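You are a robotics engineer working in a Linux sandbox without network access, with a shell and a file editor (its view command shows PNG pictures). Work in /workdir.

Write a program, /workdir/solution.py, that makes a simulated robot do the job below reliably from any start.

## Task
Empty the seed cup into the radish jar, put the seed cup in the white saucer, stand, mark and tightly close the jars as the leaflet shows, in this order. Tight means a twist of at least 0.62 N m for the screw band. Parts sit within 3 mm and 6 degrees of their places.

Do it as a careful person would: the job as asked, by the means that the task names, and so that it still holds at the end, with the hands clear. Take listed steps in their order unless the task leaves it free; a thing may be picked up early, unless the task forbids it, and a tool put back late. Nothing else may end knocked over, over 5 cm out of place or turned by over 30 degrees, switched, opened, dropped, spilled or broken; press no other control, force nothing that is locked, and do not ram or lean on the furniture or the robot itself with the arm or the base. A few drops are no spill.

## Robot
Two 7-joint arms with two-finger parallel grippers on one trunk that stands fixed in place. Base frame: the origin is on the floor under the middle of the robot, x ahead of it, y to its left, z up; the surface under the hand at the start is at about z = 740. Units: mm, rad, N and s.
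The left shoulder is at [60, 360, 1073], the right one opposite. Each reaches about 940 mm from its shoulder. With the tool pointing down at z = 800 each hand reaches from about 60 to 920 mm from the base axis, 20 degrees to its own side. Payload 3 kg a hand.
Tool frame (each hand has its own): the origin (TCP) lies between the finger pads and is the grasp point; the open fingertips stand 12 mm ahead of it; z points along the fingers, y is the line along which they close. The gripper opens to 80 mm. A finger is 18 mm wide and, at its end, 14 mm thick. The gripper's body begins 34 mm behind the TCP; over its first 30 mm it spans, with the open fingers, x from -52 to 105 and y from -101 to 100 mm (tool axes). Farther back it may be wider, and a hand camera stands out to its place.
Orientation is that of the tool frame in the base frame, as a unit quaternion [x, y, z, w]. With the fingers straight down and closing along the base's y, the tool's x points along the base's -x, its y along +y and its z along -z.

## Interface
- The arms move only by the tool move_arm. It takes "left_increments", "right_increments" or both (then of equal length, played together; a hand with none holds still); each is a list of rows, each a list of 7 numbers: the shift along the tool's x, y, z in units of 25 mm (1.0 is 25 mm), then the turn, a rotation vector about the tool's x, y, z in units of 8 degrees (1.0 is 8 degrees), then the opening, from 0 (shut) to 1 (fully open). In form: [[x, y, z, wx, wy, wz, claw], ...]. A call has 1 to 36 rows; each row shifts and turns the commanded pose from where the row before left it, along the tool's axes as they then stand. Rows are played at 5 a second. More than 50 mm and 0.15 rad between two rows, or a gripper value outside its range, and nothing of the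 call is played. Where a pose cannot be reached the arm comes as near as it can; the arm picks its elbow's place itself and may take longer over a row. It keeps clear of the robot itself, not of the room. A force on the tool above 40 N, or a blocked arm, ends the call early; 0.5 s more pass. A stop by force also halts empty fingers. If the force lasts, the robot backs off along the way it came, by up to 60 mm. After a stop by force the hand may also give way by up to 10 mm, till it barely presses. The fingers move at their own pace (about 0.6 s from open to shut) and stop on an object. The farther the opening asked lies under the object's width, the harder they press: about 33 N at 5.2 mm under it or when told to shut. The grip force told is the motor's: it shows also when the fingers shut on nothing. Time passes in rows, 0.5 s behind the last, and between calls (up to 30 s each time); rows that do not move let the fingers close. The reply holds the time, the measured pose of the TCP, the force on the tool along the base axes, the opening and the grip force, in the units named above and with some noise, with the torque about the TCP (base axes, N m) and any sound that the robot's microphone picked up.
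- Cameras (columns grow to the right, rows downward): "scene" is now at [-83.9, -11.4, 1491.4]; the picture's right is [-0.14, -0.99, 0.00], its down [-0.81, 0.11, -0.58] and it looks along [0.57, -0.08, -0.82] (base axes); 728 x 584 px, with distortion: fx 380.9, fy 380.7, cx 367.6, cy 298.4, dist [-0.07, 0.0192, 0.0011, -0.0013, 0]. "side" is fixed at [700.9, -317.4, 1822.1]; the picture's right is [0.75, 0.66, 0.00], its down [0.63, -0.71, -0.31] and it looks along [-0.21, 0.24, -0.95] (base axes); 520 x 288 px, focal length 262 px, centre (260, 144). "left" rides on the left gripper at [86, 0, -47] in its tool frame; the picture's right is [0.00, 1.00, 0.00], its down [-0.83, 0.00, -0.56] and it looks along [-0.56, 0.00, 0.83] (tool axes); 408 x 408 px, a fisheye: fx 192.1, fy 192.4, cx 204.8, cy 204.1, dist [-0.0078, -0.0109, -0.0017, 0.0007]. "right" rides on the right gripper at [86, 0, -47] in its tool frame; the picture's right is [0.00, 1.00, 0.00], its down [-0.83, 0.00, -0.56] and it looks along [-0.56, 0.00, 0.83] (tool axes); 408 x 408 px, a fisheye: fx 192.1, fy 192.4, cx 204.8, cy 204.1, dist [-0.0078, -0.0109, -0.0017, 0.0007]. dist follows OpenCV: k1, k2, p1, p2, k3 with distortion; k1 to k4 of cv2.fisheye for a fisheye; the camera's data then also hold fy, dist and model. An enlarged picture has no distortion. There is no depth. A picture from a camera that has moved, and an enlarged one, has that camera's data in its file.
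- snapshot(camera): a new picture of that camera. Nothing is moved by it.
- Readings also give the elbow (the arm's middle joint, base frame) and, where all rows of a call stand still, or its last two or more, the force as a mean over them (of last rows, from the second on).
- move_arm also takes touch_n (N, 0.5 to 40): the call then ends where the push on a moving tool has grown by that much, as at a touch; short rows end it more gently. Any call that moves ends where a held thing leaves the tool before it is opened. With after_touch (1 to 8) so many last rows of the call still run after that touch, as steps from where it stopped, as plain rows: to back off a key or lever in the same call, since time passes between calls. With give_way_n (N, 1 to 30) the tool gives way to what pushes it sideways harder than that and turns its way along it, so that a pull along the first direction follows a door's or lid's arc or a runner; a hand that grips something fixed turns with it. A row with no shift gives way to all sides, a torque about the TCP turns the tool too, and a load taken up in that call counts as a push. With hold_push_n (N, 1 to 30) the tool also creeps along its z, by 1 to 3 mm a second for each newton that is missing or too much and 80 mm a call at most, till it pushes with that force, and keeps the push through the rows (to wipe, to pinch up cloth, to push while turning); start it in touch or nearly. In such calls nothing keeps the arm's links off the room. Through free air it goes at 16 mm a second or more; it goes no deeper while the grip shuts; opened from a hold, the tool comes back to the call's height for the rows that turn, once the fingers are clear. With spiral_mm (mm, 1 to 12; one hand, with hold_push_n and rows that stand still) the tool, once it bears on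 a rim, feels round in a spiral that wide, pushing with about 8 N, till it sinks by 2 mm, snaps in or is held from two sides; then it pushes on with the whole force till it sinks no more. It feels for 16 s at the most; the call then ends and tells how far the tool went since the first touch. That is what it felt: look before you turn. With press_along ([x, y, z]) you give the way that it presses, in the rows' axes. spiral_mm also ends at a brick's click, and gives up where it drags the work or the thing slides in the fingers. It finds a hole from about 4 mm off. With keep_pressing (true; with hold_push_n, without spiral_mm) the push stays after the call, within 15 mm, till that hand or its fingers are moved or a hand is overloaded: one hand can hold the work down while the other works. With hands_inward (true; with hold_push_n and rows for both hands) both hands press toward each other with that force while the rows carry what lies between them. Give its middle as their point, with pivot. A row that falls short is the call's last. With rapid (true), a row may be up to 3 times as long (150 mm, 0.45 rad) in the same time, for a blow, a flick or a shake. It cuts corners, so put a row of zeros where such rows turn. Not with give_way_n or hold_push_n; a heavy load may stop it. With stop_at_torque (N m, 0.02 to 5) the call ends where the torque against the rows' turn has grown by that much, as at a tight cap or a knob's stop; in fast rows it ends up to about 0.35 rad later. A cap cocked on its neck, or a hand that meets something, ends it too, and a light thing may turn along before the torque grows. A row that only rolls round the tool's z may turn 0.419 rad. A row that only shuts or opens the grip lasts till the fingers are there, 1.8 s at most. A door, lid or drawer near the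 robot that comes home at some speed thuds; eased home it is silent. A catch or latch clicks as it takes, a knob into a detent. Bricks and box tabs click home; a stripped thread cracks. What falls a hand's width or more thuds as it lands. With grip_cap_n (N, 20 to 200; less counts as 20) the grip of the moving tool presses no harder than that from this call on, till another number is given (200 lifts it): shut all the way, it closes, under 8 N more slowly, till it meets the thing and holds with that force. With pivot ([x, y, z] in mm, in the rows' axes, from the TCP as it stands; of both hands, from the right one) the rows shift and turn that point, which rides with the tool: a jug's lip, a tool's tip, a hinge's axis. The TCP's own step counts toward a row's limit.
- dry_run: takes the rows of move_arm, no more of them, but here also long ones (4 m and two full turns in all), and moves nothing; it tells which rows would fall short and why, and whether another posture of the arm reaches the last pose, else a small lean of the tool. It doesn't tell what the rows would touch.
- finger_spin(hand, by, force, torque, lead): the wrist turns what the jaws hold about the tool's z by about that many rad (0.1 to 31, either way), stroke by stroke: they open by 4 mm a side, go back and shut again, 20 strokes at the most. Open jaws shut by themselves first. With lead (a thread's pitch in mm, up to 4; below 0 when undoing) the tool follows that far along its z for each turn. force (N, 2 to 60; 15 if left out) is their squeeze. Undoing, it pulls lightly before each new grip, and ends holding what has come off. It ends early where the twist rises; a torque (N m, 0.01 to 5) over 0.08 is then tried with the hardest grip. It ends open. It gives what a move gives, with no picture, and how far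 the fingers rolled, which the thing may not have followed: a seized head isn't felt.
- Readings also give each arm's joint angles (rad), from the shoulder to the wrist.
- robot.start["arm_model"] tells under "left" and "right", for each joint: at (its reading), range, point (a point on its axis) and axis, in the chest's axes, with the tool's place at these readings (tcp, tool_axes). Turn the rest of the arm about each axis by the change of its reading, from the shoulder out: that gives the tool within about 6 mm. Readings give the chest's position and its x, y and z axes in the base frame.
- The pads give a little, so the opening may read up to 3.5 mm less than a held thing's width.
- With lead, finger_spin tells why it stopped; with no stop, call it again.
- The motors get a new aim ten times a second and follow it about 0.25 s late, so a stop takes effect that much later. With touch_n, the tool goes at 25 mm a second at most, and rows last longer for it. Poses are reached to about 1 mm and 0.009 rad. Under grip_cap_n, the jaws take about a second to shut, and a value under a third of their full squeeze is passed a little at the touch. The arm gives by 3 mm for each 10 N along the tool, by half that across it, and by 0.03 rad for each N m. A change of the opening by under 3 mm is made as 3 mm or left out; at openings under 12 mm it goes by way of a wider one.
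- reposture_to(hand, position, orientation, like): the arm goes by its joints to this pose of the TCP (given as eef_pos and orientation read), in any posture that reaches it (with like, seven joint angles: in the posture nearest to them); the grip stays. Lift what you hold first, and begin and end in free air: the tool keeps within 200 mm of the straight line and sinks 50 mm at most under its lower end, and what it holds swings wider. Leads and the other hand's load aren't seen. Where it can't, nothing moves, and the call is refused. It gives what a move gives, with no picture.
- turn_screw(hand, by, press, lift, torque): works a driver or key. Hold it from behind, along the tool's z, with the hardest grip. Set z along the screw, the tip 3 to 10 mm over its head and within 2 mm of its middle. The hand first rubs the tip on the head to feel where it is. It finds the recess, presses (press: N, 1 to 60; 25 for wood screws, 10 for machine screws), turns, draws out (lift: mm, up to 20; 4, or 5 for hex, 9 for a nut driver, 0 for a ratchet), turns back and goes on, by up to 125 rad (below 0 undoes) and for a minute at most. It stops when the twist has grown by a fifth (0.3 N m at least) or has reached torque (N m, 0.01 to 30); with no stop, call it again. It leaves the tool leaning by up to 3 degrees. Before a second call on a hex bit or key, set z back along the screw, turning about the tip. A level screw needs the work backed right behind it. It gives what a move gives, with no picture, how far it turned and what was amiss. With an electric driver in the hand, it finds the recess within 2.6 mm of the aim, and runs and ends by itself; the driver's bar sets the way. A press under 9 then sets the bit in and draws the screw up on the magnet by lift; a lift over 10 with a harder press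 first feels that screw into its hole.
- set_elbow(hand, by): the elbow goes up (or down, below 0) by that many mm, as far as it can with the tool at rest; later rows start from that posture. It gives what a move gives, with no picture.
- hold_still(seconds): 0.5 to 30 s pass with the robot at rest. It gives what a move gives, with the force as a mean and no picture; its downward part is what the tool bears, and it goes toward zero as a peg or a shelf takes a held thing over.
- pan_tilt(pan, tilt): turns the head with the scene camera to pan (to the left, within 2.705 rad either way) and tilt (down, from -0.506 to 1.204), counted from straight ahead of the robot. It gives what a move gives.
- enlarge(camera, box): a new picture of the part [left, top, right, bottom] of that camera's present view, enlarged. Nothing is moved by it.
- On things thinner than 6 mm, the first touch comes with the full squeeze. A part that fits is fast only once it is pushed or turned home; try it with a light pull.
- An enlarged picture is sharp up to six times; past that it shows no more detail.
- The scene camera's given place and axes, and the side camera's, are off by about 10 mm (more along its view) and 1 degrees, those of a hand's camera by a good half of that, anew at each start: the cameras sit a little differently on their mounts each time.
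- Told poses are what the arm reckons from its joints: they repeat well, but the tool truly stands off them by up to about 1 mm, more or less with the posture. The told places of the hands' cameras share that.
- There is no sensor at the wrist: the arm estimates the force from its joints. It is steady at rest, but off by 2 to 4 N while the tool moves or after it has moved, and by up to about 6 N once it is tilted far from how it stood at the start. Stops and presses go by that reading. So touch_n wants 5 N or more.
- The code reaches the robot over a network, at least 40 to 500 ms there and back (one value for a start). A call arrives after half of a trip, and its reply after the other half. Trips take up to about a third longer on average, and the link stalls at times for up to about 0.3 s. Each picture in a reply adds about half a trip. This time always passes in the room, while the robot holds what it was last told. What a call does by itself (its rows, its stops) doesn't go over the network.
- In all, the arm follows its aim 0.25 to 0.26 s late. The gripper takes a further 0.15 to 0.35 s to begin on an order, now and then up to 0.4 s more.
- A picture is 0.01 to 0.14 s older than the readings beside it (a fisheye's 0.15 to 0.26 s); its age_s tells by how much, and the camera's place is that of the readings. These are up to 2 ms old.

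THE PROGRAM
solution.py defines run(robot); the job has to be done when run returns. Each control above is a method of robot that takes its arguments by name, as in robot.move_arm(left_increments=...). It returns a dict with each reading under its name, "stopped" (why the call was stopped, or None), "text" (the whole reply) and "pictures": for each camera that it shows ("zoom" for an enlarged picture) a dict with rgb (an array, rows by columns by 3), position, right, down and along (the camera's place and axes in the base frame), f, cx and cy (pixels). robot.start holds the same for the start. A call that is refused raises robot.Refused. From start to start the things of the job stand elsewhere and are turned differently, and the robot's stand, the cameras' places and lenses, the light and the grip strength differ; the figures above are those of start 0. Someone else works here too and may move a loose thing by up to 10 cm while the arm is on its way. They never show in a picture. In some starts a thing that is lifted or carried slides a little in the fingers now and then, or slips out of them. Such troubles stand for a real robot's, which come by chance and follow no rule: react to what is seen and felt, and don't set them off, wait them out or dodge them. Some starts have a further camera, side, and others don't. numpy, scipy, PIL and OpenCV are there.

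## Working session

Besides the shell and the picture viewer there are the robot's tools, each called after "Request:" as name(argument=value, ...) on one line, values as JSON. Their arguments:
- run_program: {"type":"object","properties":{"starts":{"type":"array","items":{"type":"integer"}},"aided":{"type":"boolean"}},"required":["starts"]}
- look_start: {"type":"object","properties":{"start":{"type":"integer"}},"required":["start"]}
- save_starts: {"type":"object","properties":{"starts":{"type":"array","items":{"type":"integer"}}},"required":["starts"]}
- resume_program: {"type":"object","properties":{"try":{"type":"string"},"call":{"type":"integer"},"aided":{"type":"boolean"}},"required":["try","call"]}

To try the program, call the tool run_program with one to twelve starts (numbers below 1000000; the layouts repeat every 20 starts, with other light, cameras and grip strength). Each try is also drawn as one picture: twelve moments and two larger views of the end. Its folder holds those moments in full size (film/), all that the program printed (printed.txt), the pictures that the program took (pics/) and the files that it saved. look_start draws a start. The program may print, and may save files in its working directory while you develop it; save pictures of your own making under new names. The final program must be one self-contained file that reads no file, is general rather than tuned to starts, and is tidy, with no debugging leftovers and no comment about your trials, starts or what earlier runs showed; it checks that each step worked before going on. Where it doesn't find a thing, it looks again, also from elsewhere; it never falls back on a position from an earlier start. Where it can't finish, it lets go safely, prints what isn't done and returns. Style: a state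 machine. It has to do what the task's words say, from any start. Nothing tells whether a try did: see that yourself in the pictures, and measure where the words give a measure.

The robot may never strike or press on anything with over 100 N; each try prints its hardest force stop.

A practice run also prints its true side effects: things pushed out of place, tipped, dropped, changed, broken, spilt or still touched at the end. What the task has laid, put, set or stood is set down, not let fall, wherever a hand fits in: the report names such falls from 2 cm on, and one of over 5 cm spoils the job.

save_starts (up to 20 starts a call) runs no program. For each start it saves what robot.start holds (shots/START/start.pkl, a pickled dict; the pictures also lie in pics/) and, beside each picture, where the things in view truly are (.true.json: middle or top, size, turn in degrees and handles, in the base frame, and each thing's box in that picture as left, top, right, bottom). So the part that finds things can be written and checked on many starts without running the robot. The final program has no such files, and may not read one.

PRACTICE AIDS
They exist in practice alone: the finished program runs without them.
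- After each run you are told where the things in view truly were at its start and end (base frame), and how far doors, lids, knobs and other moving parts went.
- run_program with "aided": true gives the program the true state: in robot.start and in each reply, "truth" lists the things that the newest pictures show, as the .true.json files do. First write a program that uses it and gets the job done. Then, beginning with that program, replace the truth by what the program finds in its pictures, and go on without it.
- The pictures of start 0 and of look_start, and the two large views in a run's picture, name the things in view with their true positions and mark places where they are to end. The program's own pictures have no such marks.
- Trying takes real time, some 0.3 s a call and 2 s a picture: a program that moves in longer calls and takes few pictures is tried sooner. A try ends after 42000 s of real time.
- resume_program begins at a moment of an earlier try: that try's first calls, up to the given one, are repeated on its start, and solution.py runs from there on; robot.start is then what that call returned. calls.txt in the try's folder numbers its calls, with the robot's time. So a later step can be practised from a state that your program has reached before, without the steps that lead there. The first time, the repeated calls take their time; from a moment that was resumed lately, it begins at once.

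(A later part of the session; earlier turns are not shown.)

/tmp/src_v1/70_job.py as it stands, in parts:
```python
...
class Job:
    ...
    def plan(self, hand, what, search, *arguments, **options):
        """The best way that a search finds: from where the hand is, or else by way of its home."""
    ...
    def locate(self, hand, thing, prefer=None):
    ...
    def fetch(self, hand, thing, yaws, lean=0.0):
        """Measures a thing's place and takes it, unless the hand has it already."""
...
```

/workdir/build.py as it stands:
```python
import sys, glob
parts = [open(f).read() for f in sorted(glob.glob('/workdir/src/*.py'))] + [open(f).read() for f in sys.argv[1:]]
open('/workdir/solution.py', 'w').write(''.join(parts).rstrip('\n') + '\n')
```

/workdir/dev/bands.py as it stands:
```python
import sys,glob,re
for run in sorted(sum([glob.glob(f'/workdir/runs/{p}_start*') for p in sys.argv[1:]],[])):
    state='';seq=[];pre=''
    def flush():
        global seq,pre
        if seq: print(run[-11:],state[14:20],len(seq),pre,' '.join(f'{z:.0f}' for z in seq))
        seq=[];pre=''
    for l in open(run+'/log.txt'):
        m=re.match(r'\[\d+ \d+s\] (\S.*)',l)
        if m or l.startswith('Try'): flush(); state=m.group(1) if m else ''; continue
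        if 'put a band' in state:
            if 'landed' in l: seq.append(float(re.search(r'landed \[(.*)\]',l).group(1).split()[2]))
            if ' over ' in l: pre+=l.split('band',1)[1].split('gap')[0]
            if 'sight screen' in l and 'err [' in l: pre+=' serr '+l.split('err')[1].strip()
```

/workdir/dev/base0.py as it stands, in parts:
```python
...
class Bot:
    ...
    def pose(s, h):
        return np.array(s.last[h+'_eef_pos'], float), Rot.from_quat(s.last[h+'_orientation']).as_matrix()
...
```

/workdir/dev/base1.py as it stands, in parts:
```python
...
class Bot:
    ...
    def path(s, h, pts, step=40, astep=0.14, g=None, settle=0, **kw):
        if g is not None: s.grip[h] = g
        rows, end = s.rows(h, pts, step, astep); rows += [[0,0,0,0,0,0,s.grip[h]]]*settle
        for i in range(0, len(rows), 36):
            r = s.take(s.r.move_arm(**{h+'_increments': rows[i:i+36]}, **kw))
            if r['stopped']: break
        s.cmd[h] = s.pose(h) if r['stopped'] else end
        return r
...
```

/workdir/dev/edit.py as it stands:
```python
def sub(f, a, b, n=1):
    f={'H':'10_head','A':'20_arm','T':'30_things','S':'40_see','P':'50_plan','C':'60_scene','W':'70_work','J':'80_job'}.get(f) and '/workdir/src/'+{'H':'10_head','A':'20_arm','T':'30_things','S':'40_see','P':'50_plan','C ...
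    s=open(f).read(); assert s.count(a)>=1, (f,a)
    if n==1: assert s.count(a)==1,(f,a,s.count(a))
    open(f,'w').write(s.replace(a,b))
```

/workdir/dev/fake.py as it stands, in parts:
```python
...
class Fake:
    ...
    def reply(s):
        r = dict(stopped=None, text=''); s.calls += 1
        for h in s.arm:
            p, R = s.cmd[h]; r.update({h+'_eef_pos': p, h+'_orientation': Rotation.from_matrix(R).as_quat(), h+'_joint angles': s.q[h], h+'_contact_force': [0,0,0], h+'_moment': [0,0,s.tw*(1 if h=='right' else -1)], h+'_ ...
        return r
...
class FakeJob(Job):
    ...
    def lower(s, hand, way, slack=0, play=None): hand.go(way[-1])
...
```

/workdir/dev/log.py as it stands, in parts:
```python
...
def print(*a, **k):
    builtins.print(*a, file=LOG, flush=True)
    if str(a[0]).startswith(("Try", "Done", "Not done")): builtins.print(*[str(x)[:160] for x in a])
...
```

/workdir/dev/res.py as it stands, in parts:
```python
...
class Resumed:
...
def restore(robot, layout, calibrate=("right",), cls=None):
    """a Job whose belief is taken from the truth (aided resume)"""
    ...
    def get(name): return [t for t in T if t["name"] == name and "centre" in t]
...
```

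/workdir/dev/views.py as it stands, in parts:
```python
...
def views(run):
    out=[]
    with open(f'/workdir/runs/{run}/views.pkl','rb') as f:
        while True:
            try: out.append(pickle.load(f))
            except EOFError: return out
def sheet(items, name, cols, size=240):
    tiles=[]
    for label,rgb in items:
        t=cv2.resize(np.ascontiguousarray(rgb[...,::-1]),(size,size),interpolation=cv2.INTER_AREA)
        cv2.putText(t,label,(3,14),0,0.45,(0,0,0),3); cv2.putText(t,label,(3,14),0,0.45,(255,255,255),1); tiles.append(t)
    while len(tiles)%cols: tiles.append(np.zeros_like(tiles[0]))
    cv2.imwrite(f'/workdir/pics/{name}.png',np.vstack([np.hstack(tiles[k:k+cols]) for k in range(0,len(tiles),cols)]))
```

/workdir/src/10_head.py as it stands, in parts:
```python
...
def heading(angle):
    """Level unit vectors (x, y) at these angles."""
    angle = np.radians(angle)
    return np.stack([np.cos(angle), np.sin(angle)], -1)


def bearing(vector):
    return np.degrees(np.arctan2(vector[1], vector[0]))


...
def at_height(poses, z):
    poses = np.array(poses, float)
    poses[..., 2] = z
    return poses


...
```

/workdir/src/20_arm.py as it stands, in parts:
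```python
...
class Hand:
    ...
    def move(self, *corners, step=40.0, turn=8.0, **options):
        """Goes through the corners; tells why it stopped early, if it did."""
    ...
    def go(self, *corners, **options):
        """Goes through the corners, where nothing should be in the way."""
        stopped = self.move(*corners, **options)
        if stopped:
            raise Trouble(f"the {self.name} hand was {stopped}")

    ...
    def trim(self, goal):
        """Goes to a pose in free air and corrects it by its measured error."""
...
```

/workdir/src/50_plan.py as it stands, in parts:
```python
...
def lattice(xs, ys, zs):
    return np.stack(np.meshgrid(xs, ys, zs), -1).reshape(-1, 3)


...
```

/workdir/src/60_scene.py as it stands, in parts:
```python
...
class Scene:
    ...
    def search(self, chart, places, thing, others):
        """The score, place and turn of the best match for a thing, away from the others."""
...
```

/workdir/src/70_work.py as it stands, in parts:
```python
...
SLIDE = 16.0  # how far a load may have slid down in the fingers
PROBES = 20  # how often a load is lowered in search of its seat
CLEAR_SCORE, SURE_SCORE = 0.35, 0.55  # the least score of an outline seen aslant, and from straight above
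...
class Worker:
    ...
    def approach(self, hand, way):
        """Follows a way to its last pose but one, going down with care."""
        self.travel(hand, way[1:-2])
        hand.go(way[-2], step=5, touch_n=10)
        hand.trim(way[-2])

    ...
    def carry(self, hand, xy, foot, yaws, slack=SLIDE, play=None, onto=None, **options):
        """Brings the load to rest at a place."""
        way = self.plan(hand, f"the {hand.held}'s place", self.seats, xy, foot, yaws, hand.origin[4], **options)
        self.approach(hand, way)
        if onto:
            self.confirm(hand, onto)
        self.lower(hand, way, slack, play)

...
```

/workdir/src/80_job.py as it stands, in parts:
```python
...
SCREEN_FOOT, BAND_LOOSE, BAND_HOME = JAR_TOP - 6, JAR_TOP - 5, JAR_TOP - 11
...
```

```bash
cd /workdir && grep -n -B4 -A8 "left the tool" runs/036_start79/log.txt | cut -c1-220 | head -40; grep -n -B4 -A6 "left the tool" runs/036_start70/log.txt | cut -c1-220 | head -30; head -5 runs/036_start79/calls.txt | cut -c1-200; grep -h "stopped.*left the tool" runs/0[123]*/log.txt | grep "^   \[" | cut -c1-200
```

```text
94-[478 853s]   sight band h 190 aside 1 score 0.85 [ 638. -129.] moved [-2.2  1.5] dz 0.5 err None tilt None
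95-[478 853s] mark the radish jar
96-[481 856s]   sight slot h 190 aside 1 score 0.71 [582.6  41.5] moved [0.4 0. ] dz -4.3 err None tilt None
97-[484 861s]   sight marker h 192 aside 3 score 0.63 [ 680.9 -445.7] moved [ 4.5 -1.3] dz 1.2 err None tilt None
98:   [494] stopped: stopped in row 4 (right hand): the held thing left the tool; the commanded pose is now the measured one
99:Trying to mark the radish jar: the right hand was stopped in row 4 (right hand): the held thing left the tool; the commanded pose is now the measured one
100-[502 892s] mark the radish jar
101-[505 899s]   sight slot h 194 aside 2 score 0.71 [582.8  42.7] moved [0.6 1.1] dz -2.5 err None tilt None
102-[508 905s]   sight marker h 195 aside 2 score 0.63 [ 681.2 -445.7] moved [ 5.4 -2.8] dz 0.2 err None tilt None
103-[523 938s]    landed [-0.1  0.1 22. ] 
104-[527 946s]    landed [ 1.2 -0.6  0.4] 
105-[532 952s]   sight marker h 195 aside 1 score 0.54 [582.6  42.8] moved [-0.2  0.2] dz 1.8 err None tilt None
106-[532 952s] mark the mung jar
107-[535 955s]   sight slot h 195 aside 1 score 0.71 [582.7 -44. ] moved [1.2 0.5] dz 2.2 err None tilt None
44-[215 391s] put a screen on the radish jar
45-[219 400s]   sight screen h 204 aside 0 score 0.90 [ 595.  -226.8] moved [-0.5 -2.3] dz -0.5 err None tilt None
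46-[225 410s]   sight screen h 79 aside 92 score 0.82 [ 595.8 -225.9] moved [0.8 1. ] dz 1.5 err None tilt None
47-   [230] heard: thud
48:   [230] stopped: stopped in row 17 (right hand): the held thing left the tool; the commanded pose is now the measured one
49:Trying to put a screen on the radish jar: the right hand was stopped in row 17 (right hand): the held thing left the tool; the commanded pose is now the measured one
50-[238 430s] put a screen on the radish jar
51-[241 439s]   sight screen h 203 aside 2 score 0.90 [ 594.7 -314.9] moved [ 0.9 -0.9] dz -0.2 err None tilt None
52-[247 450s]   sight screen h 80 aside 92 score 0.84 [ 593.7 -314.2] moved [-1.   0.7] dz 1.4 err None tilt None
53-[254 462s]   sight jar h 196 aside 2 score 0.91 [699.1  87.1] moved [ 0.6 -1.1] dz 4.5 err None tilt None
54-[259 471s]    landed [ 0.  -0.1  3.9] 
55-[264 476s]   sight screen h 195 aside 1 score 0.93 [699.   87.4] moved [-0.   0.3] dz 0.8 err None tilt None
1 2.6 s move_arm
2 3.8 s reposture_to
3 6.5 s move_arm
4 7.7 s reposture_to
5 8.9 s pan_tilt
   [143] stopped: stopped in row 5 (left hand): the held thing left the tool; the commanded pose is now the measured one
   [197] stopped: stopped in row 5 (left hand): the held thing left the tool; the commanded pose is now the measured one
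   [698] stopped: stopped in row 14 (right hand): the held thing left the tool; the commanded pose is now the measured one
   [603] stopped: stopped in row 9 (right hand): the held thing left the tool; the commanded pose is now the measured one
   [348] stopped: stopped in row 1 (left hand): the held thing left the tool; the commanded pose is now the measured one
   [101] stopped: stopped in row 4 (left hand): the held thing left the tool; the commanded pose is now the measured one
   [122] stopped: stopped in row 5 (left hand): the held thing left the tool; the commanded pose is now the measured one
   [433] stopped: stopped in row 6 (right hand): the held thing left the tool; the commanded pose is now the measured one
   [632] stopped: stopped in row 4 (right hand): the held thing left the tool; the commanded pose is now the measured one
   [99] stopped: stopped in row 7 (left hand): the held thing left the tool; the commanded pose is now the measured one
   [145] stopped: stopped in row 3 (left hand): the held thing left the tool; the commanded pose is now the measured one
   [230] stopped: stopped in row 17 (right hand): the held thing left the tool; the commanded pose is now the measured one
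   [853] stopped: stopped in row 2 (right hand): the held thing left the tool; the commanded pose is now the measured one
   [920] stopped: stopped in row 2 (right hand): the held thing left the tool; the commanded pose is now the measured one
   [934] stopped: stopped in row 1 (right hand): the held thing left the tool; the commanded pose is now the measured one
   [1036] stopped: stopped in row 1 (right hand): the held thing left the tool; the commanded pose is now the measured one
   [635] stopped: stopped in row 1 (right hand): the held thing left the tool; the commanded pose is now the measured one
   [174] stopped: stopped in row 4 (left hand): the held thing left the tool; the commanded pose is now the measured one
   [494] stopped: stopped in row 4 (right hand): the held thing left the tool; the commanded pose is now the measured one
   [122] stopped: stopped in row 1 (left hand): the held thing left the tool; the commanded pose is now the measured one
   [553] stopped: stopped in row 8 (right hand): the held thing left the tool; the commanded pose is now the measured one
```

```bash
cd /workdir && python3 dev/bands.py 034 036 | cut -c1-210
```

```text
034_start55 the ra 4  serr [ 1.4 -0.9] tilt 0 yaw 222 own [ 0.2 -0.3] dz -7.5 tilt 0  11 12 12 -0
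034_start55 the mu 6  serr [ 1.4 -0.6] tilt 0 yaw 216 own [ 0.2 -0.2] dz -8.2 tilt 0  12 12 12 12 12 -0
034_start55 the le 1  serr [ 1.3 -0.8] tilt 0 yaw 212 own [-0.5 -0.5] dz -7.4 tilt 0  -1
034_start56 the ra 20  serr [-0.5 -1.2] tilt 0 yaw 220 own [ 0.5 -0.5] dz -8.1 tilt 0  12 12 5 12 12 12 12 12 5 5 12 11 12 12 5 12 12 5 12 0
034_start56 the mu 2  serr [-0.5 -0.6] tilt 0 yaw 214 own [-1.3 -0.5] dz -7.2 tilt 0  11 -1
034_start56 the le 1  serr [-0.7 -1. ] tilt 0 yaw 207 own [ 0.8 -0.9] dz -7.7 tilt 0  -0
034_start57 the ra 20  serr [ 0.3 -1.8] tilt 0 yaw 216 own [ 1.  -0.7] dz -6.3 tilt 0  11 11 11 11 11 10 10 11 11 11 11 11 11 11 11 11 11 11 11 11
034_start57 the ra 11  serr [ 0.6 -2.4] tilt 0 yaw 216 own [ 0.5 -0.6] dz -7.1 tilt 0  11 12 12 12 12 12 12 5 12 5 -0
034_start57 the mu 17  serr [-0.3 -2.3] tilt 0 yaw 211 own [ 0.8 -1. ] dz -7.4 tilt 0  12 12 12 11 12 12 12 12 12 12 12 12 12 12 12 12 -1
034_start57 the le 4  serr [ 0.2 -1.4] tilt 0 yaw 205 own [-0.3 -0.9] dz -7.2 tilt 0  4 4 11 -1
034_start58 the ra 2  serr [ 1.4 -0.4] tilt 0 yaw 218 own [-1.  -0.9] dz -7.2 tilt 0  5 -1
034_start58 the mu 1  serr [ 0.6 -0.6] tilt 0 yaw 212 own [-0.1 -0.7] dz -6.9 tilt 1  -1
034_start58 the le 2  serr [ 0.5 -0.6] tilt 0 yaw 205 own [-0.3 -0.6] dz -6.6 tilt 0  4 -1
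034_start59 the ra 1  serr [ 0.3 -0.4] tilt 0 yaw 215 own [0. 0.] dz -7.7 tilt 0  -1
034_start59 the mu 1  serr [-0.4  0.3] tilt 0 yaw 208 own [ 0.6 -0.1] dz -6.7 tilt 0  -1
034_start59 the le 4  serr [-0.3 -0. ] tilt 0 yaw 201 own [ 0.5 -0.4] dz -6.9 tilt 0  5 11 11 -0
034_start65 the ra 8  serr [-0.2  0.2] tilt 0 yaw 215 own [-0.6 -0.4] dz -8.8 tilt 0  6 6 12 6 13 12 13 0
034_start65 the mu 4  serr [-0.4  0.1] tilt 0 yaw 209 own [-1.7 -0.1] dz -6.4 tilt 0  11 4 3 -1
034_start65 the le 1  serr [-0.1  0.2] tilt 0 yaw 202 own [0.2 0.2] dz -6.9 tilt 0  -1
034_start68 the ra 1  serr [-1.6 -0.1] tilt 0 yaw 218 own [-0.5  0.2] dz -8.3 tilt 1  0
034_start68 the mu 1  serr [-1.6  0.4] tilt 0 yaw 212 own [-0.3  0.2] dz -7.2 tilt 0  -1
034_start68 the le 4  serr [-1.6  0.5] tilt 0 yaw 205 own [-0.  -0.5] dz -7.0 tilt 1  4 11 4 -1
036_start71 the ra 20  12 12 12 12 11 12 12 12 12 11 12 12 12 12 12 12 12 5 12 11
036_start71 the ra 2  12 -0
036_start71 the mu 4  11 11 4 -1
036_start71 the le 2  4 -1
036_start72 the ra 9  5 6 12 12 12 12 12 12 -0
036_start72 the mu 15  4 7 11 3 4 4 4 4 3 9 3 10 10 10 -2
036_start72 the le 5  4 12 11 12 -0
036_start73 the ra 5  4 4 11 4 -1
036_start73 the mu 16  4 4 4 4 4 4 4 4 4 4 10 4 10 4 11 -1
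036_start73 the le 1  -0
036_start74 the ra 6  5 12 12 12 12 0
036_start74 the mu 1  -0
036_start74 the le 1  -1
036_start75 the ra 8  6 13 6 12 13 13 13 0
036_start75 the mu 1  -1
036_start75 the le 20  11 11 11 11 11 11 11 11 11 10 11 11 11 11 11 11 11 11 11 11
036_start75 the le 20  12 12 12 12 12 12 5 12 12 5 5 5 5 5 5 5 12 11 12 11
036_start75 the le 6  5 12 12 5 5 -0
036_start76 the ra 8  5 12 12 5 12 13 12 0
036_start76 the mu 6  4 12 12 12 12 -0
036_start76 the le 18  12 5 5 5 12 5 12 12 5 5 5 4 12 12 12 4 12 -0
036_start77 the ra 1  -0
036_start77 the mu 20  5 12 12 12 12 12 12 12 12 12 12 12 12 12 12 12 12 12 12 12
036_start77 the mu 15  6 13 12 12 12 8 12 12 12 12 12 12 12 12 0
036_start77 the le 5  10 11 11 11 1
036_start78 the ra 3  12 5 0
036_start78 the mu 20  4 10 4 10 11 4 11 11 4 4 11 4 4 4 11 11 4 4 11 4
036_start78 the mu 18  5 11 12 12 12 12 12 4 4 4 12 5 11 4 11 4 11 -0
036_start78 the le 10  4 11 11 11 4 4 4 10 11 -1
036_start79 the ra 5  11 12 12 12 -0
036_start79 the mu 2  12 -1
036_start79 the le 4  11 11 12 -0
036_start80 the ra 20  13 13 13 13 13 13 13 13 13 13 13 13 13 13 13 13 13 13 13 13
036_start80 the ra 20  11 11 12 11 12 12 4 12 12 5 4 11 4 4 11 5 4 4 10 13
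036_start80 the ra 1  -0
036_start80 the mu 6  5 12 12 12 12 -0
036_start80 the le 1  -1
036_start81 the ra 3  4 4 -0
036_start81 the mu 20  12 13 13 13 13 12 13 12 6 12 13 12 6 6 6 6 13 11 13 13
```

```bash
cd /workdir && cat > dev/e11.py <<'EOF'

def run(robot):
    job = restore(robot, 0); sc = job.scene; hand = job.right; robot = job.robot
    screen, band = sc.screens["radish"], sc.bands["radish"]
    wound = bearing(screen.xy - hand.arm.points[1, :2]) + 180
    job.fetch(hand, band, hand.yaws)
    own = heading(np.array([wound, wound + 90]))
    def state():
        T = robot.snapshot(camera="right")["truth"]; out = []
        for name in ("radish jar", "sprouting screen", "screw band"):
            out.append(np.array(min([t for t in T if t["name"] == name], key=lambda t: np.linalg.norm(t["centre"][:2] - screen.xy))["centre"]))
        return own @ (out[2] - out[1])[:2], own @ (out[2] - out[0])[:2]
    np.set_printoptions(precision=1)
    job.locate(hand, screen, wound)
    job.approach(hand, job.plan(hand, "x", job.seats, screen.xy, screen.top, wound, depth=2.0))
    for k, err in enumerate([(3, 0), (-3, 0), (0, 3), (0, -3), (2, 2), (-2, -2), (2, -2), (-2, 2), (1.6, 0), (-1.6, 0), (0, 1.6), (0, -1.6), (0.8, 0), (-0.8, 0), (0, 0.8), (0, -0.8)]):
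        xy = screen.xy + np.array(err) @ own
        hand.trim(pose(xy, screen.top + hand.hang + 7, wound))
        hand.go(at_height(hand.goal, hand.goal[2] - 4), step=1.2)
        f0, m0, a0 = hand.force, hand.moment, hand.axes
        hand.move(at_height(hand.goal, BAND_LOOSE + hand.hang - 7), step=1.2, touch_n=5.5)
        f1, m1, a1 = hand.force - f0, hand.moment - m0, hand.axes
        over = hand.at[2] - hand.hang - BAND_LOOSE
        s = state()
        hand.move(at_height(hand.goal, hand.goal[2] - 3), step=1.5)
        f2, m2, a2 = hand.force - f0, hand.moment - m0, hand.axes
        lever = lambda f, m: own @ np.array([-m[1], m[0]]) * 1000 / max(f[2], 1)
        print(err, "true", *s, f"over {over:.1f} F", f1, lever(f1, m1), "| F", f2, lever(f2, m2), flush=True)
        hand.go(at_height(hand.goal, screen.top + hand.hang + 8), step=4)
    print(hand.reply["text"][:900])
EOF
python3 build.py dev/res.py dev/e11.py
```

```text
(no output)
```

Request:
resume_program(try="036_start80", call=286, aided=true)

```text
start 80: the program ran to its end; ended at 865 s after 169 calls; force stops 0; side effects: seed band is still touched; picture: runs/040_start80/film.png
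truly, at the start (base frame, mm): seed cup middle [577.0, 205.0, 763.0], turned -165.0 degrees; radish jar middle [665.0, 206.0, 798.0], turned -93.0 degrees; cup saucer top [623.0, 370.0, 750.0], turned 101.0 degrees; wooden jar stand middle [697.0, -4.0, 757.0], turned -82.0 degrees; radish marker middle [745.0, -395.0, 770.0], turned -90.0 degrees; sprouting screen middle [545.0, -227.0, 752.0], turned -90.0 degrees; mung jar middle [775.0, 306.0, 798.0], turned -93.0 degrees; mung marker middle [745.0, -235.0, 770.0], turned -90.0 degrees; sprouting screen middle [532.0, -308.0, 752.0], turned -18.0 degrees; lentil jar middle [560.0, 81.0, 792.0], turned 84.0 degrees; lentil marker middle [745.0, -315.0, 770.0], turned -90.0 degrees; sprouting screen middle [514.0, -426.0, 752.0], turned -171.0 degrees; screw band middle [640.0, -227.0, 756.0], turned 90.0 degrees; screw band middle [694.0, -339.0, 756.0], turned 178.0 degrees; screw band middle [617.0, -395.0, 756.0], turned 173.0 degrees; jar board middle [661.0, 295.0, 745.0], turned -88.0 degrees
truly, at the end (base frame, mm): seed cup middle [623.0, 369.0, 767.0], turned -75.0 degrees; radish jar middle [701.0, 85.0, 825.0], turned -123.0 degrees; cup saucer top [623.0, 370.0, 750.0], turned 101.0 degrees; wooden jar stand middle [686.0, 0.0, 757.0], turned -90.0 degrees; radish marker middle [745.0, -395.0, 770.0], turned -90.0 degrees; sprouting screen middle [702.0, 0.0, 857.0], turned -86.0 degrees; mung jar middle [701.0, 0.0, 804.0], turned -123.0 degrees; mung marker middle [745.0, -235.0, 770.0], turned -90.0 degrees; sprouting screen middle [700.0, 86.0, 878.0], turned 104.0 degrees; lentil jar middle [699.0, -86.0, 804.0], turned 84.0 degrees; lentil marker middle [745.0, -315.0, 770.0], turned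 -90.0 degrees; sprouting screen middle [699.0, -86.0, 857.0], turned -171.0 degrees; screw band middle [701.0, 86.0, 882.0], turned -93.0 degrees; screw band middle [694.0, -339.0, 756.0], turned 178.0 degrees; screw band middle [617.0, -395.0, 756.0], turned 173.0 degrees; jar board middle [661.0, 295.0, 745.0], turned -88.0 degrees
0.2]
(-3, 0) true [-2.2  0.3] [-2.5  1.7] over 12.5 F [-0.7 -0.6 -0.8] [-162.  -58.] | F [-1.5 -1.4  3.9] [-23.2 -24.5]
(0, 3) true [0.6 4.4] [-0.2  5. ] over 12.5 F [ 1.3 -0.3  1.6] [ 35.5 -47.5] | F [ 0.4 -0.1  5.6] [  9.3 -30.4]
(0, -3) true [ 1.1 -2. ] [-0.6 -0.8] over 12.6 F [0.6 2.7 3.2] [45.1 48.6] | F [0.6 0.9 6.9] [ 13.  -14.3]
(2, 2) true [3.7 3.5] [2.3 3.3] over 12.5 F [-1.3  2.3  2.3] [ 15.3 105.8] | F [-2.3  1.6  6.7] [10.4 25.5]
(-2, -2) true [-0.6 -0.8] [-1.4 -0.3] over 12.0 F [-0.8  1.4  3.4] [-12.4  33.7] | F [-3.7  1.8  5.2] [-23.6  77.3]
(2, -2) true [ 3.6 -0.1] [ 2.2 -0.3] over 13.0 F [ 0.6 -3.1  2.8] [-22.2 -75.9] | F [-1.1 -4.   6.5] [-45.9 -33.7]
(-2, 2) true [-1.3  3.4] [-2.1  3.9] over 13.0 F [-1.8  0.5 -0.8] [-56.6 234.1] | F [-2.5  0.1  3.2] [-80.   32.7]
(1.6, 0) true [ 2.2 -0.3] [0.6 0.8] over 13.0 F [ 1.3 -0.1  1.1] [73.6 26.3] | F [ 0.5 -0.1  5. ] [-14.6  -6.9]
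(-1.6, 0) true [-1.6  1.1] [-1.6  1.1] over 12.5 F [-0.6  0.4 -0.2] [48.8 87.8] | F [-2.1 -1.7  4.8] [-7.  -2.8]
(0, 1.6) true [0.1 3.6] [0.1 3.6] over 12.6 F [ 0.5  0.  -1. ] [ 236.4 -115.4] | F [2.2 0.4 3.9] [101.8 -33.2]
(0, -1.6) true [0. 0.] [-0.6 -0.8] over 3.7 F [-0.6 -1.7 -0.7] [-227.    23.7] | F [0.7 0.2 2.1] [-80.7  -7.7]
(0.8, 0) true [ 2.2 -0.3] [2.  1.1] over 12.3 F [-0.6  0.1 -2.3] [-21.4  39.2] | F [-0.1 -2.1 -1.6] [-159.  -193.9]
(-0.8, 0) true [-0.8  0.6] [-0.3  1.4] over 13.1 F [0.  1.1 2.3] [56.6 -2.3] | F [-0.8  1.   5.6] [29.6 -7.5]
(0, 0.8) true [0.6 0.8] [1.1 1.6] over 11.5 F [0.6 0.9 0.6] [161.3  21.9] | F [-0.7 -0.1  0.8] [-14.6 -38.6]
(0, -0.8) true [-0.8  0.6] [0. 0.] over 0.0 F [2.5 0.1 0.4] [208.8  37.7] | F [1.6 0.1 4.6] [51.3  1.4]
t: 865.0
left_eef_pos: [500.0, 400.3, 1120.1]
left_orientation: [0.5, 0.866, -0.001, 0.0]
left_contact_force: [-0.4, -2.3, -0.9]
left_moment: [0.29, -0.08, 0.03]
left_finger_gap: 59.8
left_finger_force: 0.1
left_joint angles: [-0.017, -0.356, -0.066, 2.318, -0.023, 1.18, -1.119]
left_elbow: [27.1, 365.1, 1397.9]
right_eef_pos: [700.9, 85.3, 890.1]
right_orientation: [0.953, 0.302, -0.002, 0.0]
right_contact_force: [0.1, 0.7, -2.3]
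right_moment: [-0.03, 0.0, -0.16]
right_finger_gap: 55.1
right_finger_force: 27.9
right_joint angles: [0.344, 1.045, 0.483, 0.991, -0.445, 1.199, -2.981]
right_elbow: [339.1, -219.0, 1168.1]
right joints allow a turn about the tool's z of: [5.411, -0.698]
chest position: [-0.0, -0.1, 1073.0]
chest axes: [[1.0, 0.0, 0.0], [0.0, 1.0, 0.0], [0.0, 0.0, 1.0]]
head pan, tilt: [0.0, 0.801]
```

```bash
cd /workdir/dev && python3 - <<'EOF'
from edit import sub
sub('W','''    """The likeliest offset of a seat with this play, after these landings (x, y, whether half way in).

    A load sits least surely across the fingers. Old landings tell less, as the seat may have moved.
    """
    steps = np.arange(-7, 7.1, 0.25)
    own = lattice(steps, steps, [0])[:, :2]
    spots = own @ heading(np.array([yaw, yaw + 90]))
    odds = (1 + (own[:, 0] / 2.4) ** 2 + (own[:, 1] / 1.8) ** 2) ** -2
    for age, (x, y, half_in) in enumerate(reversed(landings)):
        apart, trust = np.linalg.norm(spots - (x, y), axis=1) / play, 0.95 ** (1 + age)
        odds *= 1 - trust * np.exp(-apart ** 4)
        if half_in:
            odds *= 1 - trust + trust * np.exp(-(apart / 1.8) ** 4)
    return spots[np.argmax(odds)]
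''','''    """The likeliest place of a seat with this play, after these landings on its edge.

    A load sits least surely across the fingers. Old landings tell less, as the seat may have moved.
    """
    steps = np.arange(-7, 7.1, 0.25)
    own = lattice(steps, steps, [0])[:, :2]
    spots = landings[0][:2] + own @ heading(np.array([yaw, yaw + 90]))
    odds = (1 + (own[:, 0] / 2.4) ** 2 + (own[:, 1] / 1.8) ** 2) ** -2
    for age, landing in enumerate(reversed(landings)):
        odds *= 1 - 0.97 ** (1 + age) * np.exp(-(np.linalg.norm(spots - landing[:2], axis=1) / play) ** 4)
    return spots[np.argmax(odds)]
''')
sub('W','''        """Lowers the load to a way's end. Where it lands on the seat's edge, it is lifted and tried beside."""
        above, seat = way[-2:]
        aim, landings, drifts = np.zeros(2), [], []
''','''        """Lowers the load to a way's end. Where it lands on an edge, it is lifted a little and tried beside."""
        seat = way[-1]
        aim, landings, drifts = seat[:2], [], []
''')
sub('W','''            x, y, over = hand.at - seat[:3]
''','''            over = hand.at[2] - seat[2]
''')
sub('W','''            landings.append((x, y, hand.at[2] < above[2] - 10))
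            drifts.append((x, y) - aim)
            if not play or len(landings) == PROBES:
''','''            landings = [landing for landing in landings if landing[2] < hand.at[2] + 4.5] + [hand.at]
            drifts.append(hand.at[:2] - aim)
            if not play or len(landings) == PROBES:
''')
sub('W','''            hand.go(at_height(hand.goal, above[2]), step=5)
            hand.trim(above + [*aim, 0, 0, 0])
''','''            hand.go(at_height(hand.goal, hand.at[2] + 4), step=5)
            hand.trim(pose(aim, hand.goal[2], *seat[3:]))
''')
EOF
cat > e12.py <<'EOF'

def run(robot):
    job = restore(robot, 0); sc = job.scene; hand = job.right; robot = job.robot
    screen, band = sc.screens["radish"], sc.bands["radish"]
    wound = bearing(screen.xy - hand.arm.points[1, :2]) + 180
    job.fetch(hand, band, hand.yaws)
    own = heading(np.array([wound, wound + 90]))
    def state():
        T = robot.snapshot(camera="right")["truth"]; out = []
        for name in ("radish jar", "sprouting screen", "screw band"):
            t = min([t for t in T if t["name"] == name], key=lambda t: np.linalg.norm(t["centre"][:2] - screen.xy))
            out.append((*t["centre"], t["tilt"]))
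        return " ".join(f"{x:.0f},{y:.0f},{z:.0f}/{t}" for x, y, z, t in out)
    np.set_printoptions(precision=1)
    rng = np.random.default_rng(1); move = hand.move; seq = []
    def spy(goal, *a, **k):
        if k.get("touch_n") == 5.5:
            r = move(at_height(goal, BAND_LOOSE + hand.hang + 1.0), **k); seq.append(f"{hand.at[2] - BAND_LOOSE - hand.hang:.0f}"); return r
        return move(goal, *a, **k)
    hand.move = spy
    for k in range(14):
        job.locate(hand, screen, wound); seq.clear()
        err = rng.normal(0, 1.1, 2)
        try: job.carry(hand, screen.xy + err @ own, BAND_LOOSE, wound, slack=2.8, play=1.0, depth=screen.top - BAND_LOOSE)
        except Trouble as t: seq.append("FAIL")
        end = own @ (hand.at[:2] - screen.xy); s = state()
        hand.go(at_height(hand.goal, screen.top + hand.hang + 8), step=3)
        print(err, len(seq), " ".join(seq), "end", end, s, "|", state()[:16], flush=True)
EOF
cd .. && python3 build.py dev/res.py dev/e12.py
```

```text
(no output)
```

Request:
resume_program(try="036_start80", call=286, aided=true)

```text
start 80: the program crashed; ended at 880 s after 175 calls; force stops 0; side effects: seed band is still touched; picture: runs/041_start80/film.png
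truly, at the start (base frame, mm): seed cup middle [577.0, 205.0, 763.0], turned -165.0 degrees; radish jar middle [665.0, 206.0, 798.0], turned -93.0 degrees; cup saucer top [623.0, 370.0, 750.0], turned 101.0 degrees; wooden jar stand middle [697.0, -4.0, 757.0], turned -82.0 degrees; radish marker middle [745.0, -395.0, 770.0], turned -90.0 degrees; sprouting screen middle [545.0, -227.0, 752.0], turned -90.0 degrees; mung jar middle [775.0, 306.0, 798.0], turned -93.0 degrees; mung marker middle [745.0, -235.0, 770.0], turned -90.0 degrees; sprouting screen middle [532.0, -308.0, 752.0], turned -18.0 degrees; lentil jar middle [560.0, 81.0, 792.0], turned 84.0 degrees; lentil marker middle [745.0, -315.0, 770.0], turned -90.0 degrees; sprouting screen middle [514.0, -426.0, 752.0], turned -171.0 degrees; screw band middle [640.0, -227.0, 756.0], turned 90.0 degrees; screw band middle [694.0, -339.0, 756.0], turned 178.0 degrees; screw band middle [617.0, -395.0, 756.0], turned 173.0 degrees; jar board middle [661.0, 295.0, 745.0], turned -88.0 degrees
truly, at the end (base frame, mm): seed cup middle [623.0, 369.0, 767.0], turned -75.0 degrees; radish jar middle [630.0, 43.0, 947.0], turned -128.0 degrees; cup saucer top [623.0, 370.0, 750.0], turned 101.0 degrees; wooden jar stand middle [686.0, 0.0, 757.0], turned -90.0 degrees; radish marker middle [745.0, -395.0, 770.0], turned -90.0 degrees; sprouting screen middle [702.0, 0.0, 857.0], turned -86.0 degrees; mung jar middle [701.0, 0.0, 804.0], turned -123.0 degrees; mung marker middle [745.0, -235.0, 770.0], turned -90.0 degrees; sprouting screen middle [631.0, 43.0, 1000.0], turned 96.0 degrees; lentil jar middle [699.0, -86.0, 804.0], turned 84.0 degrees; lentil marker middle [745.0, -315.0, 770.0], turned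 -90.0 degrees; sprouting screen middle [699.0, -86.0, 857.0], turned -171.0 degrees; screw band middle [630.0, 43.0, 1004.0], turned -112.0 degrees; screw band middle [694.0, -339.0, 756.0], turned 178.0 degrees; screw band middle [617.0, -395.0, 756.0], turned 173.0 degrees; leaflet middle [950.0, -18.0, 873.0], turned -91.0 degrees
[0.4 0.9] 21 12 12 12 12 13 12 12 12 12 12 12 12 12 12 12 12 12 12 12 12 FAIL end [-1.7  0.2] 701,86,804/0 701,88,857/0 702,85,874/0 | 701,86,804/0 701
[ 0.4 -1.4] 5 12 5 5 5 1 end [-0.6  0.1] 701,86,805/0 702,87,858/0 701,86,862/0 | 700,86,824/0 701
Traceback (most recent call last):
  File "solution.py", line 1649, in run
    job.locate(hand, screen, wound); seq.clear()
    ~~~~~~~~~~^^^^^^^^^^^^^^^^^^^^^
  File "solution.py", line 952, in locate
    xy, turn, height = self.measure(hand, thing.kind, thing.xy, thing.top, turn, prefer, within)
                       ~~~~~~~~~~~~^^^^^^^^^^^^^^^^^^^^^^^^^^^^^^^^^^^^^^^^^^^^^^^^^^^^^^^^^^^^^
  File "solution.py", line 945, in measure
    raise Trouble(f"no {kind} is seen where it was")
<run_path>.Trouble: no screen is seen where it was
```

```bash
cd /workdir && cat > /tmp/an.py <<'EOF'
import sys,glob,re,numpy as np
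sys.path.insert(0,'dev'); from views import views
np.set_printoptions(precision=1,suppress=True)
def arr(s): return np.array([float(v) for v in s.split()])
def own(y): a=np.radians(y); return np.array([[np.cos(a),np.sin(a)],[-np.sin(a),np.cos(a)]])
for run in sorted(glob.glob('runs/034_*')+glob.glob('runs/036_*')+glob.glob('runs/020_*')):
    try: V={v['n']:v for v in views(run[5:]) if v['tag']=='sight'}
    except Exception: continue
    state='';last=None;out=[];off=np.zeros(2);cap=[];bands=[]
    for l in open(run+'/log.txt'):
        m=re.match(r'\[\d+ \d+s\] (\S.*)',l)
        if m: state=m.group(1); last=None; cap=[]; continue
        if 'landed' in l:
            last=arr(re.search(r'landed \[(.*?)\]',l).group(1))
            if 'put a band' in state:
                if last[2]<8: cap.append(last[:2]+off)
                if last[2]<3: bands.append(own(212)@np.mean(cap,0)); off=off+0.6*last[:2]
        if 'sight screen' in l and 'put a screen' in state and last is not None:
            n=int(l[1:].split()[0]); mv=arr(re.search(r'moved \[(.*?)\]',l).group(1))
            if n in V: y=V[n]['goal'][3]; out.append(f"{y:.0f}:{own(y)@(last[:2]-mv)}")
    print(run[-7:],' '.join(out),'| band',*bands)
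EOF
python3 /tmp/an.py
```

```text
start53 150:[-0.3  0.2] 210:[-0.8  1.4] 135:[-0.6  0.1] | band [-0.7 -0. ]
start69  | band
start70 150:[-0.2  0.3] 120:[0.2 0.5] | band
start71 -60:[-0.4 -0.1] -60:[-0.1  0.1] -60:[-0.2 -0.8] | band [-0.2  0.9] [-0.4  1.1] [0.1 1.5] [0.4 1. ]
start72 -60:[-0.4 -0.8] -45:[ 0.  -0.6] -45:[-0.1 -0.8] | band [ 0.6 -0.5] [ 0.8 -0.6] [1.8 0.4]
start73 150:[ 0.  -0.1] 210:[0.5 0.5] 135:[ 0.  -0.7] | band [0.3 0.4] [0.5 0.2] [0.4 1.1]
start74 135:[0.1 0.3] 135:[0.1 0.1] 150:[0.1 0.2] | band [ 0.4 -0.4] [ 0.7 -0.5] [ 0.4 -0.5]
start76 105:[-1.6 -0.5] 135:[ 0.4 -0.5] 150:[-0.7 -0.4] | band [-0.4  0.6] [-0.5 -0.2] [0.1 0.2]
start77 150:[ 0.5 -1.5] 210:[-0.5 -0.8] 135:[-1.7 -0. ] | band [ 0.  -0.1] [-0.4 -0.1] [-0.9  0.3] [-0.4 -0.3]
start79 -45:[ 0.3 -1. ] -45:[-0.6 -0.1] -60:[ 0.  -0.4] | band [-1.2  0.6] [0.  0.7] [-1.5  1.3]
start80 150:[ 0.2 -0.3] 120:[1.  0.8] 120:[-0.5 -0.3] | band [-1.3 -1.4] [-0.4 -0. ] [-0.5 -1.5] [ 0.  -1.5]
start81 120:[-0.7 -0.3] 150:[1.  0.2] 135:[-0.2 -0.2] | band [-0.2  0.3] [-2.2 -0.3] [0.3 1. ] [0.3 0.2] [-0.4  0.7]
```

```bash
cd /workdir && cat > /tmp/sim.py <<'EOF'
import numpy as np, itertools
steps=np.arange(-6,6.1,0.25); own=np.stack(np.meshgrid(steps,steps),-1).reshape(-1,2)
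def run(wx,wy,play,trust,power,win,drift,N=300):
    rng=np.random.default_rng(0); out=[]
    prior=(1+(own[:,0]/wx)**2+(own[:,1]/wy)**2)**-power
    for _ in range(N):
        e=rng.normal(0,1,2)*([0.9,0.8] if rng.random()<0.8 else [2.0,1.4]); L=[]; aim=np.zeros(2); K=[]
        for n in range(1,31):
            p=aim+rng.normal(0,0.25,2)
            if np.linalg.norm(p-e)<win: break
            e=e+rng.normal(0,drift,2); L.append(p); K.append(np.exp(-(np.linalg.norm(own-p,axis=1)/play)**4))
            aim=own[np.argmax(prior*np.prod(1-(trust**np.arange(len(L),0,-1))[:,None]*np.array(K),0))]
        else: n=31
        out.append(n)
    out=np.array(out); return f"{out.mean():.1f} >12:{np.mean(out>12):.2f} >20:{np.mean(out>20):.2f} >30:{np.mean(out>30):.2f}"
for P in [(2.4,1.8,1.0,0.95,2),(2.4,1.8,1.0,0.97,2),(2.4,2.2,1.0,0.99,2),(3.0,2.6,1.0,0.98,2),(2.4,2.2,0.85,0.99,2),(3.5,3.0,0.85,0.98,2),(2.4,2.2,1.2,0.97,2)]:
    print(P,' | '.join(run(*P,w,d) for w,d in ((0.6,0.15),(0.85,0.15),(0.85,0.35))),flush=True)
EOF
python3 /tmp/sim.py
```

```text
(2.4, 1.8, 1.0, 0.95, 2) 11.7 >12:0.36 >20:0.27 >30:0.17 | 6.5 >12:0.16 >20:0.10 >30:0.06 | 8.2 >12:0.24 >20:0.16 >30:0.13
(2.4, 1.8, 1.0, 0.97, 2) 12.1 >12:0.38 >20:0.26 >30:0.18 | 5.6 >12:0.12 >20:0.07 >30:0.04 | 7.7 >12:0.19 >20:0.15 >30:0.11
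(2.4, 2.2, 1.0, 0.99, 2) 10.9 >12:0.32 >20:0.24 >30:0.18 | 6.0 >12:0.15 >20:0.08 >30:0.05 | 7.5 >12:0.20 >20:0.13 >30:0.08
(3.0, 2.6, 1.0, 0.98, 2) 12.2 >12:0.37 >20:0.29 >30:0.19 | 5.7 >12:0.11 >20:0.07 >30:0.06 | 8.9 >12:0.24 >20:0.17 >30:0.13
(2.4, 2.2, 0.85, 0.99, 2) 11.1 >12:0.33 >20:0.23 >30:0.18 | 5.8 >12:0.12 >20:0.07 >30:0.04 | 7.8 >12:0.20 >20:0.16 >30:0.13
(3.5, 3.0, 0.85, 0.98, 2) 11.9 >12:0.37 >20:0.27 >30:0.19 | 6.4 >12:0.15 >20:0.09 >30:0.06 | 8.4 >12:0.22 >20:0.17 >30:0.12
(2.4, 2.2, 1.2, 0.97, 2) 12.7 >12:0.42 >20:0.29 >30:0.22 | 6.4 >12:0.14 >20:0.09 >30:0.05 | 7.7 >12:0.23 >20:0.13 >30:0.07
```

```bash
cd /workdir/dev && python3 - <<'EOF'
from edit import sub
sub('W','(own[:, 1] / 1.8) ** 2','(own[:, 1] / 2.1) ** 2')
sub('W','0.97 ** (1 + age)','0.98 ** (1 + age)')
sub('W','PROBES = 20 ','PROBES = 24 ')
sub('/workdir/dev/e12.py','hand.hang + 1.0), **k)','hand.hang + 3.0), **k)')
sub('/workdir/dev/e12.py','slack=2.8','slack=3.7')
sub('/workdir/dev/e12.py','err = rng.normal(0, 1.1, 2)','err = rng.normal(0, 0.8, 2) + [-0.4, -1.2]')
sub('/workdir/dev/e12.py','state()[:16], flush=True)','state()[:13], flush=True)')
EOF
cd .. && python3 build.py dev/res.py dev/e12.py
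```

```text
(no output)
```

Request:
resume_program(try="036_start80", call=286, aided=true)

```text
start 80: the program ran to its end; ended at 1506 s after 602 calls; force stops 0; side effects: seed band is still touched; picture: runs/042_start80/film.png
truly, at the start (base frame, mm): seed cup middle [577.0, 205.0, 763.0], turned -165.0 degrees; radish jar middle [665.0, 206.0, 798.0], turned -93.0 degrees; cup saucer top [623.0, 370.0, 750.0], turned 101.0 degrees; wooden jar stand middle [697.0, -4.0, 757.0], turned -82.0 degrees; radish marker middle [745.0, -395.0, 770.0], turned -90.0 degrees; sprouting screen middle [545.0, -227.0, 752.0], turned -90.0 degrees; mung jar middle [775.0, 306.0, 798.0], turned -93.0 degrees; mung marker middle [745.0, -235.0, 770.0], turned -90.0 degrees; sprouting screen middle [532.0, -308.0, 752.0], turned -18.0 degrees; lentil jar middle [560.0, 81.0, 792.0], turned 84.0 degrees; lentil marker middle [745.0, -315.0, 770.0], turned -90.0 degrees; sprouting screen middle [514.0, -426.0, 752.0], turned -171.0 degrees; screw band middle [640.0, -227.0, 756.0], turned 90.0 degrees; screw band middle [694.0, -339.0, 756.0], turned 178.0 degrees; screw band middle [617.0, -395.0, 756.0], turned 173.0 degrees; jar board middle [661.0, 295.0, 745.0], turned -88.0 degrees
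truly, at the end (base frame, mm): seed cup middle [623.0, 369.0, 767.0], turned -75.0 degrees; radish jar middle [699.0, 86.0, 804.0], turned -125.0 degrees; cup saucer top [623.0, 370.0, 750.0], turned 101.0 degrees; wooden jar stand middle [686.0, 0.0, 757.0], turned -90.0 degrees; radish marker middle [745.0, -395.0, 770.0], turned -90.0 degrees; sprouting screen middle [702.0, 0.0, 857.0], turned -86.0 degrees; mung jar middle [701.0, 0.0, 804.0], turned -123.0 degrees; mung marker middle [745.0, -235.0, 770.0], turned -90.0 degrees; sprouting screen middle [699.0, 86.0, 857.0], turned 116.0 degrees; lentil jar middle [699.0, -86.0, 804.0], turned 84.0 degrees; lentil marker middle [745.0, -315.0, 770.0], turned -90.0 degrees; sprouting screen middle [699.0, -86.0, 857.0], turned -171.0 degrees; screw band middle [700.0, 85.0, 881.0], turned -91.0 degrees; screw band middle [694.0, -339.0, 756.0], turned 178.0 degrees; screw band middle [617.0, -395.0, 756.0], turned 173.0 degrees; jar board middle [661.0, 295.0, 745.0], turned -88.0 degrees
[-0.1 -0.5] 4 5 5 5 4 end [-1.3 -1.2] 700,86,805/0 701,86,858/0 701,86,866/0 | 700,86,804/0 
[-0.1 -2.2] 26 13 13 13 13 9 6 6 6 6 4 6 6 6 6 6 6 6 6 6 6 6 6 6 6 6 2 end [-0.7 -2.7] 699,87,804/0 699,87,857/0 699,87,864/0 | 699,87,804/0 
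[ 0.3 -0.8] 21 13 12 13 13 12 13 13 13 13 13 13 13 13 13 13 6 6 6 6 6 3 end [-1.7 -1.3] 700,88,805/0 699,89,858/0 699,88,864/0 | 700,87,804/0 
[-0.8 -0.7] 1 2 end [-0.6 -0.6] 700,87,805/0 699,88,858/0 700,88,864/0 | 700,87,804/0 
[-0.1 -1. ] 5 6 6 6 6 3 end [-0.3  0.3] 700,87,804/0 699,88,857/0 699,87,864/0 | 700,87,804/0 
[-0.4 -0.8] 1 2 end [-0.6 -0.6] 699,87,804/0 698,87,857/0 699,87,864/0 | 699,87,804/0 
[-1.  -1.3] 9 13 13 6 4 6 6 6 6 3 end [-0.3  0.6] 699,87,804/0 698,86,857/0 699,86,865/0 | 699,87,804/0 
[-0.8 -0.7] 2 5 3 end [-1.9 -1.2] 699,87,804/0 698,87,857/0 699,87,865/0 | 699,87,804/0 
[-0.4 -1.4] 1 3 end [-0.5 -1.2] 699,87,804/0 698,87,857/0 698,87,864/0 | 699,87,804/0 
[-1.  -1.4] 11 13 13 12 13 13 13 6 6 6 6 3 end [-0.8 -0.2] 699,87,804/0 699,86,857/0 699,86,864/1 | 699,87,804/0 
[-0.4 -1.4] 1 4 end [-0.7 -1.2] 699,87,804/0 699,86,857/0 698,87,865/0 | 699,87,804/0 
[ 0.6 -0.4] 2 13 3 end [-0.9 -1. ] 699,86,804/0 698,85,857/0 699,86,864/1 | 699,86,804/0 
[-2.6 -2.7] 7 13 13 13 13 13 13 3 end [-1.4 -1.2] 699,86,804/0 700,86,857/0 699,86,864/0 | 699,86,804/0 
[-0.5 -1.5] 7 6 6 6 6 6 6 3 end [-0.6 -0.6] 699,86,804/0 699,86,857/0 699,85,865/0 | 699,86,804/0
```

```bash
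cd /workdir
cat > /tmp/mk.py <<'EOF'
import sys,glob,numpy as np
sys.path.insert(0,'/workdir/dev'); from views import *
M=[]
for run in sorted(glob.glob('/workdir/runs/0[1234]*/views.pkl')):
    r=run.split('/')[-2]
    for v in views(r):
        if v['tag']=='sight' and v['kind']=='marker': M.append((r,v))
pickle.dump([(r,{k:x for k,x in v.items() if k!='truth'}) for r,v in M],open('/tmp/markers.pkl','wb'))
print(len(M), sum(v['true'] is not None for r,v in M), M[0][1]['pic']['rgb'].shape)
sel=[(r,v) for r,v in M if r in('036_start71','036_start72')]
sheet([(f"{r[-2:]} {v['n']} z{v['z']:.0f}",v['pic']['rgb']) for r,v in sel[:24]],'mk',6,200)
EOF
python3 /tmp/mk.py
```

```text
83 0 (408, 408, 3)
```

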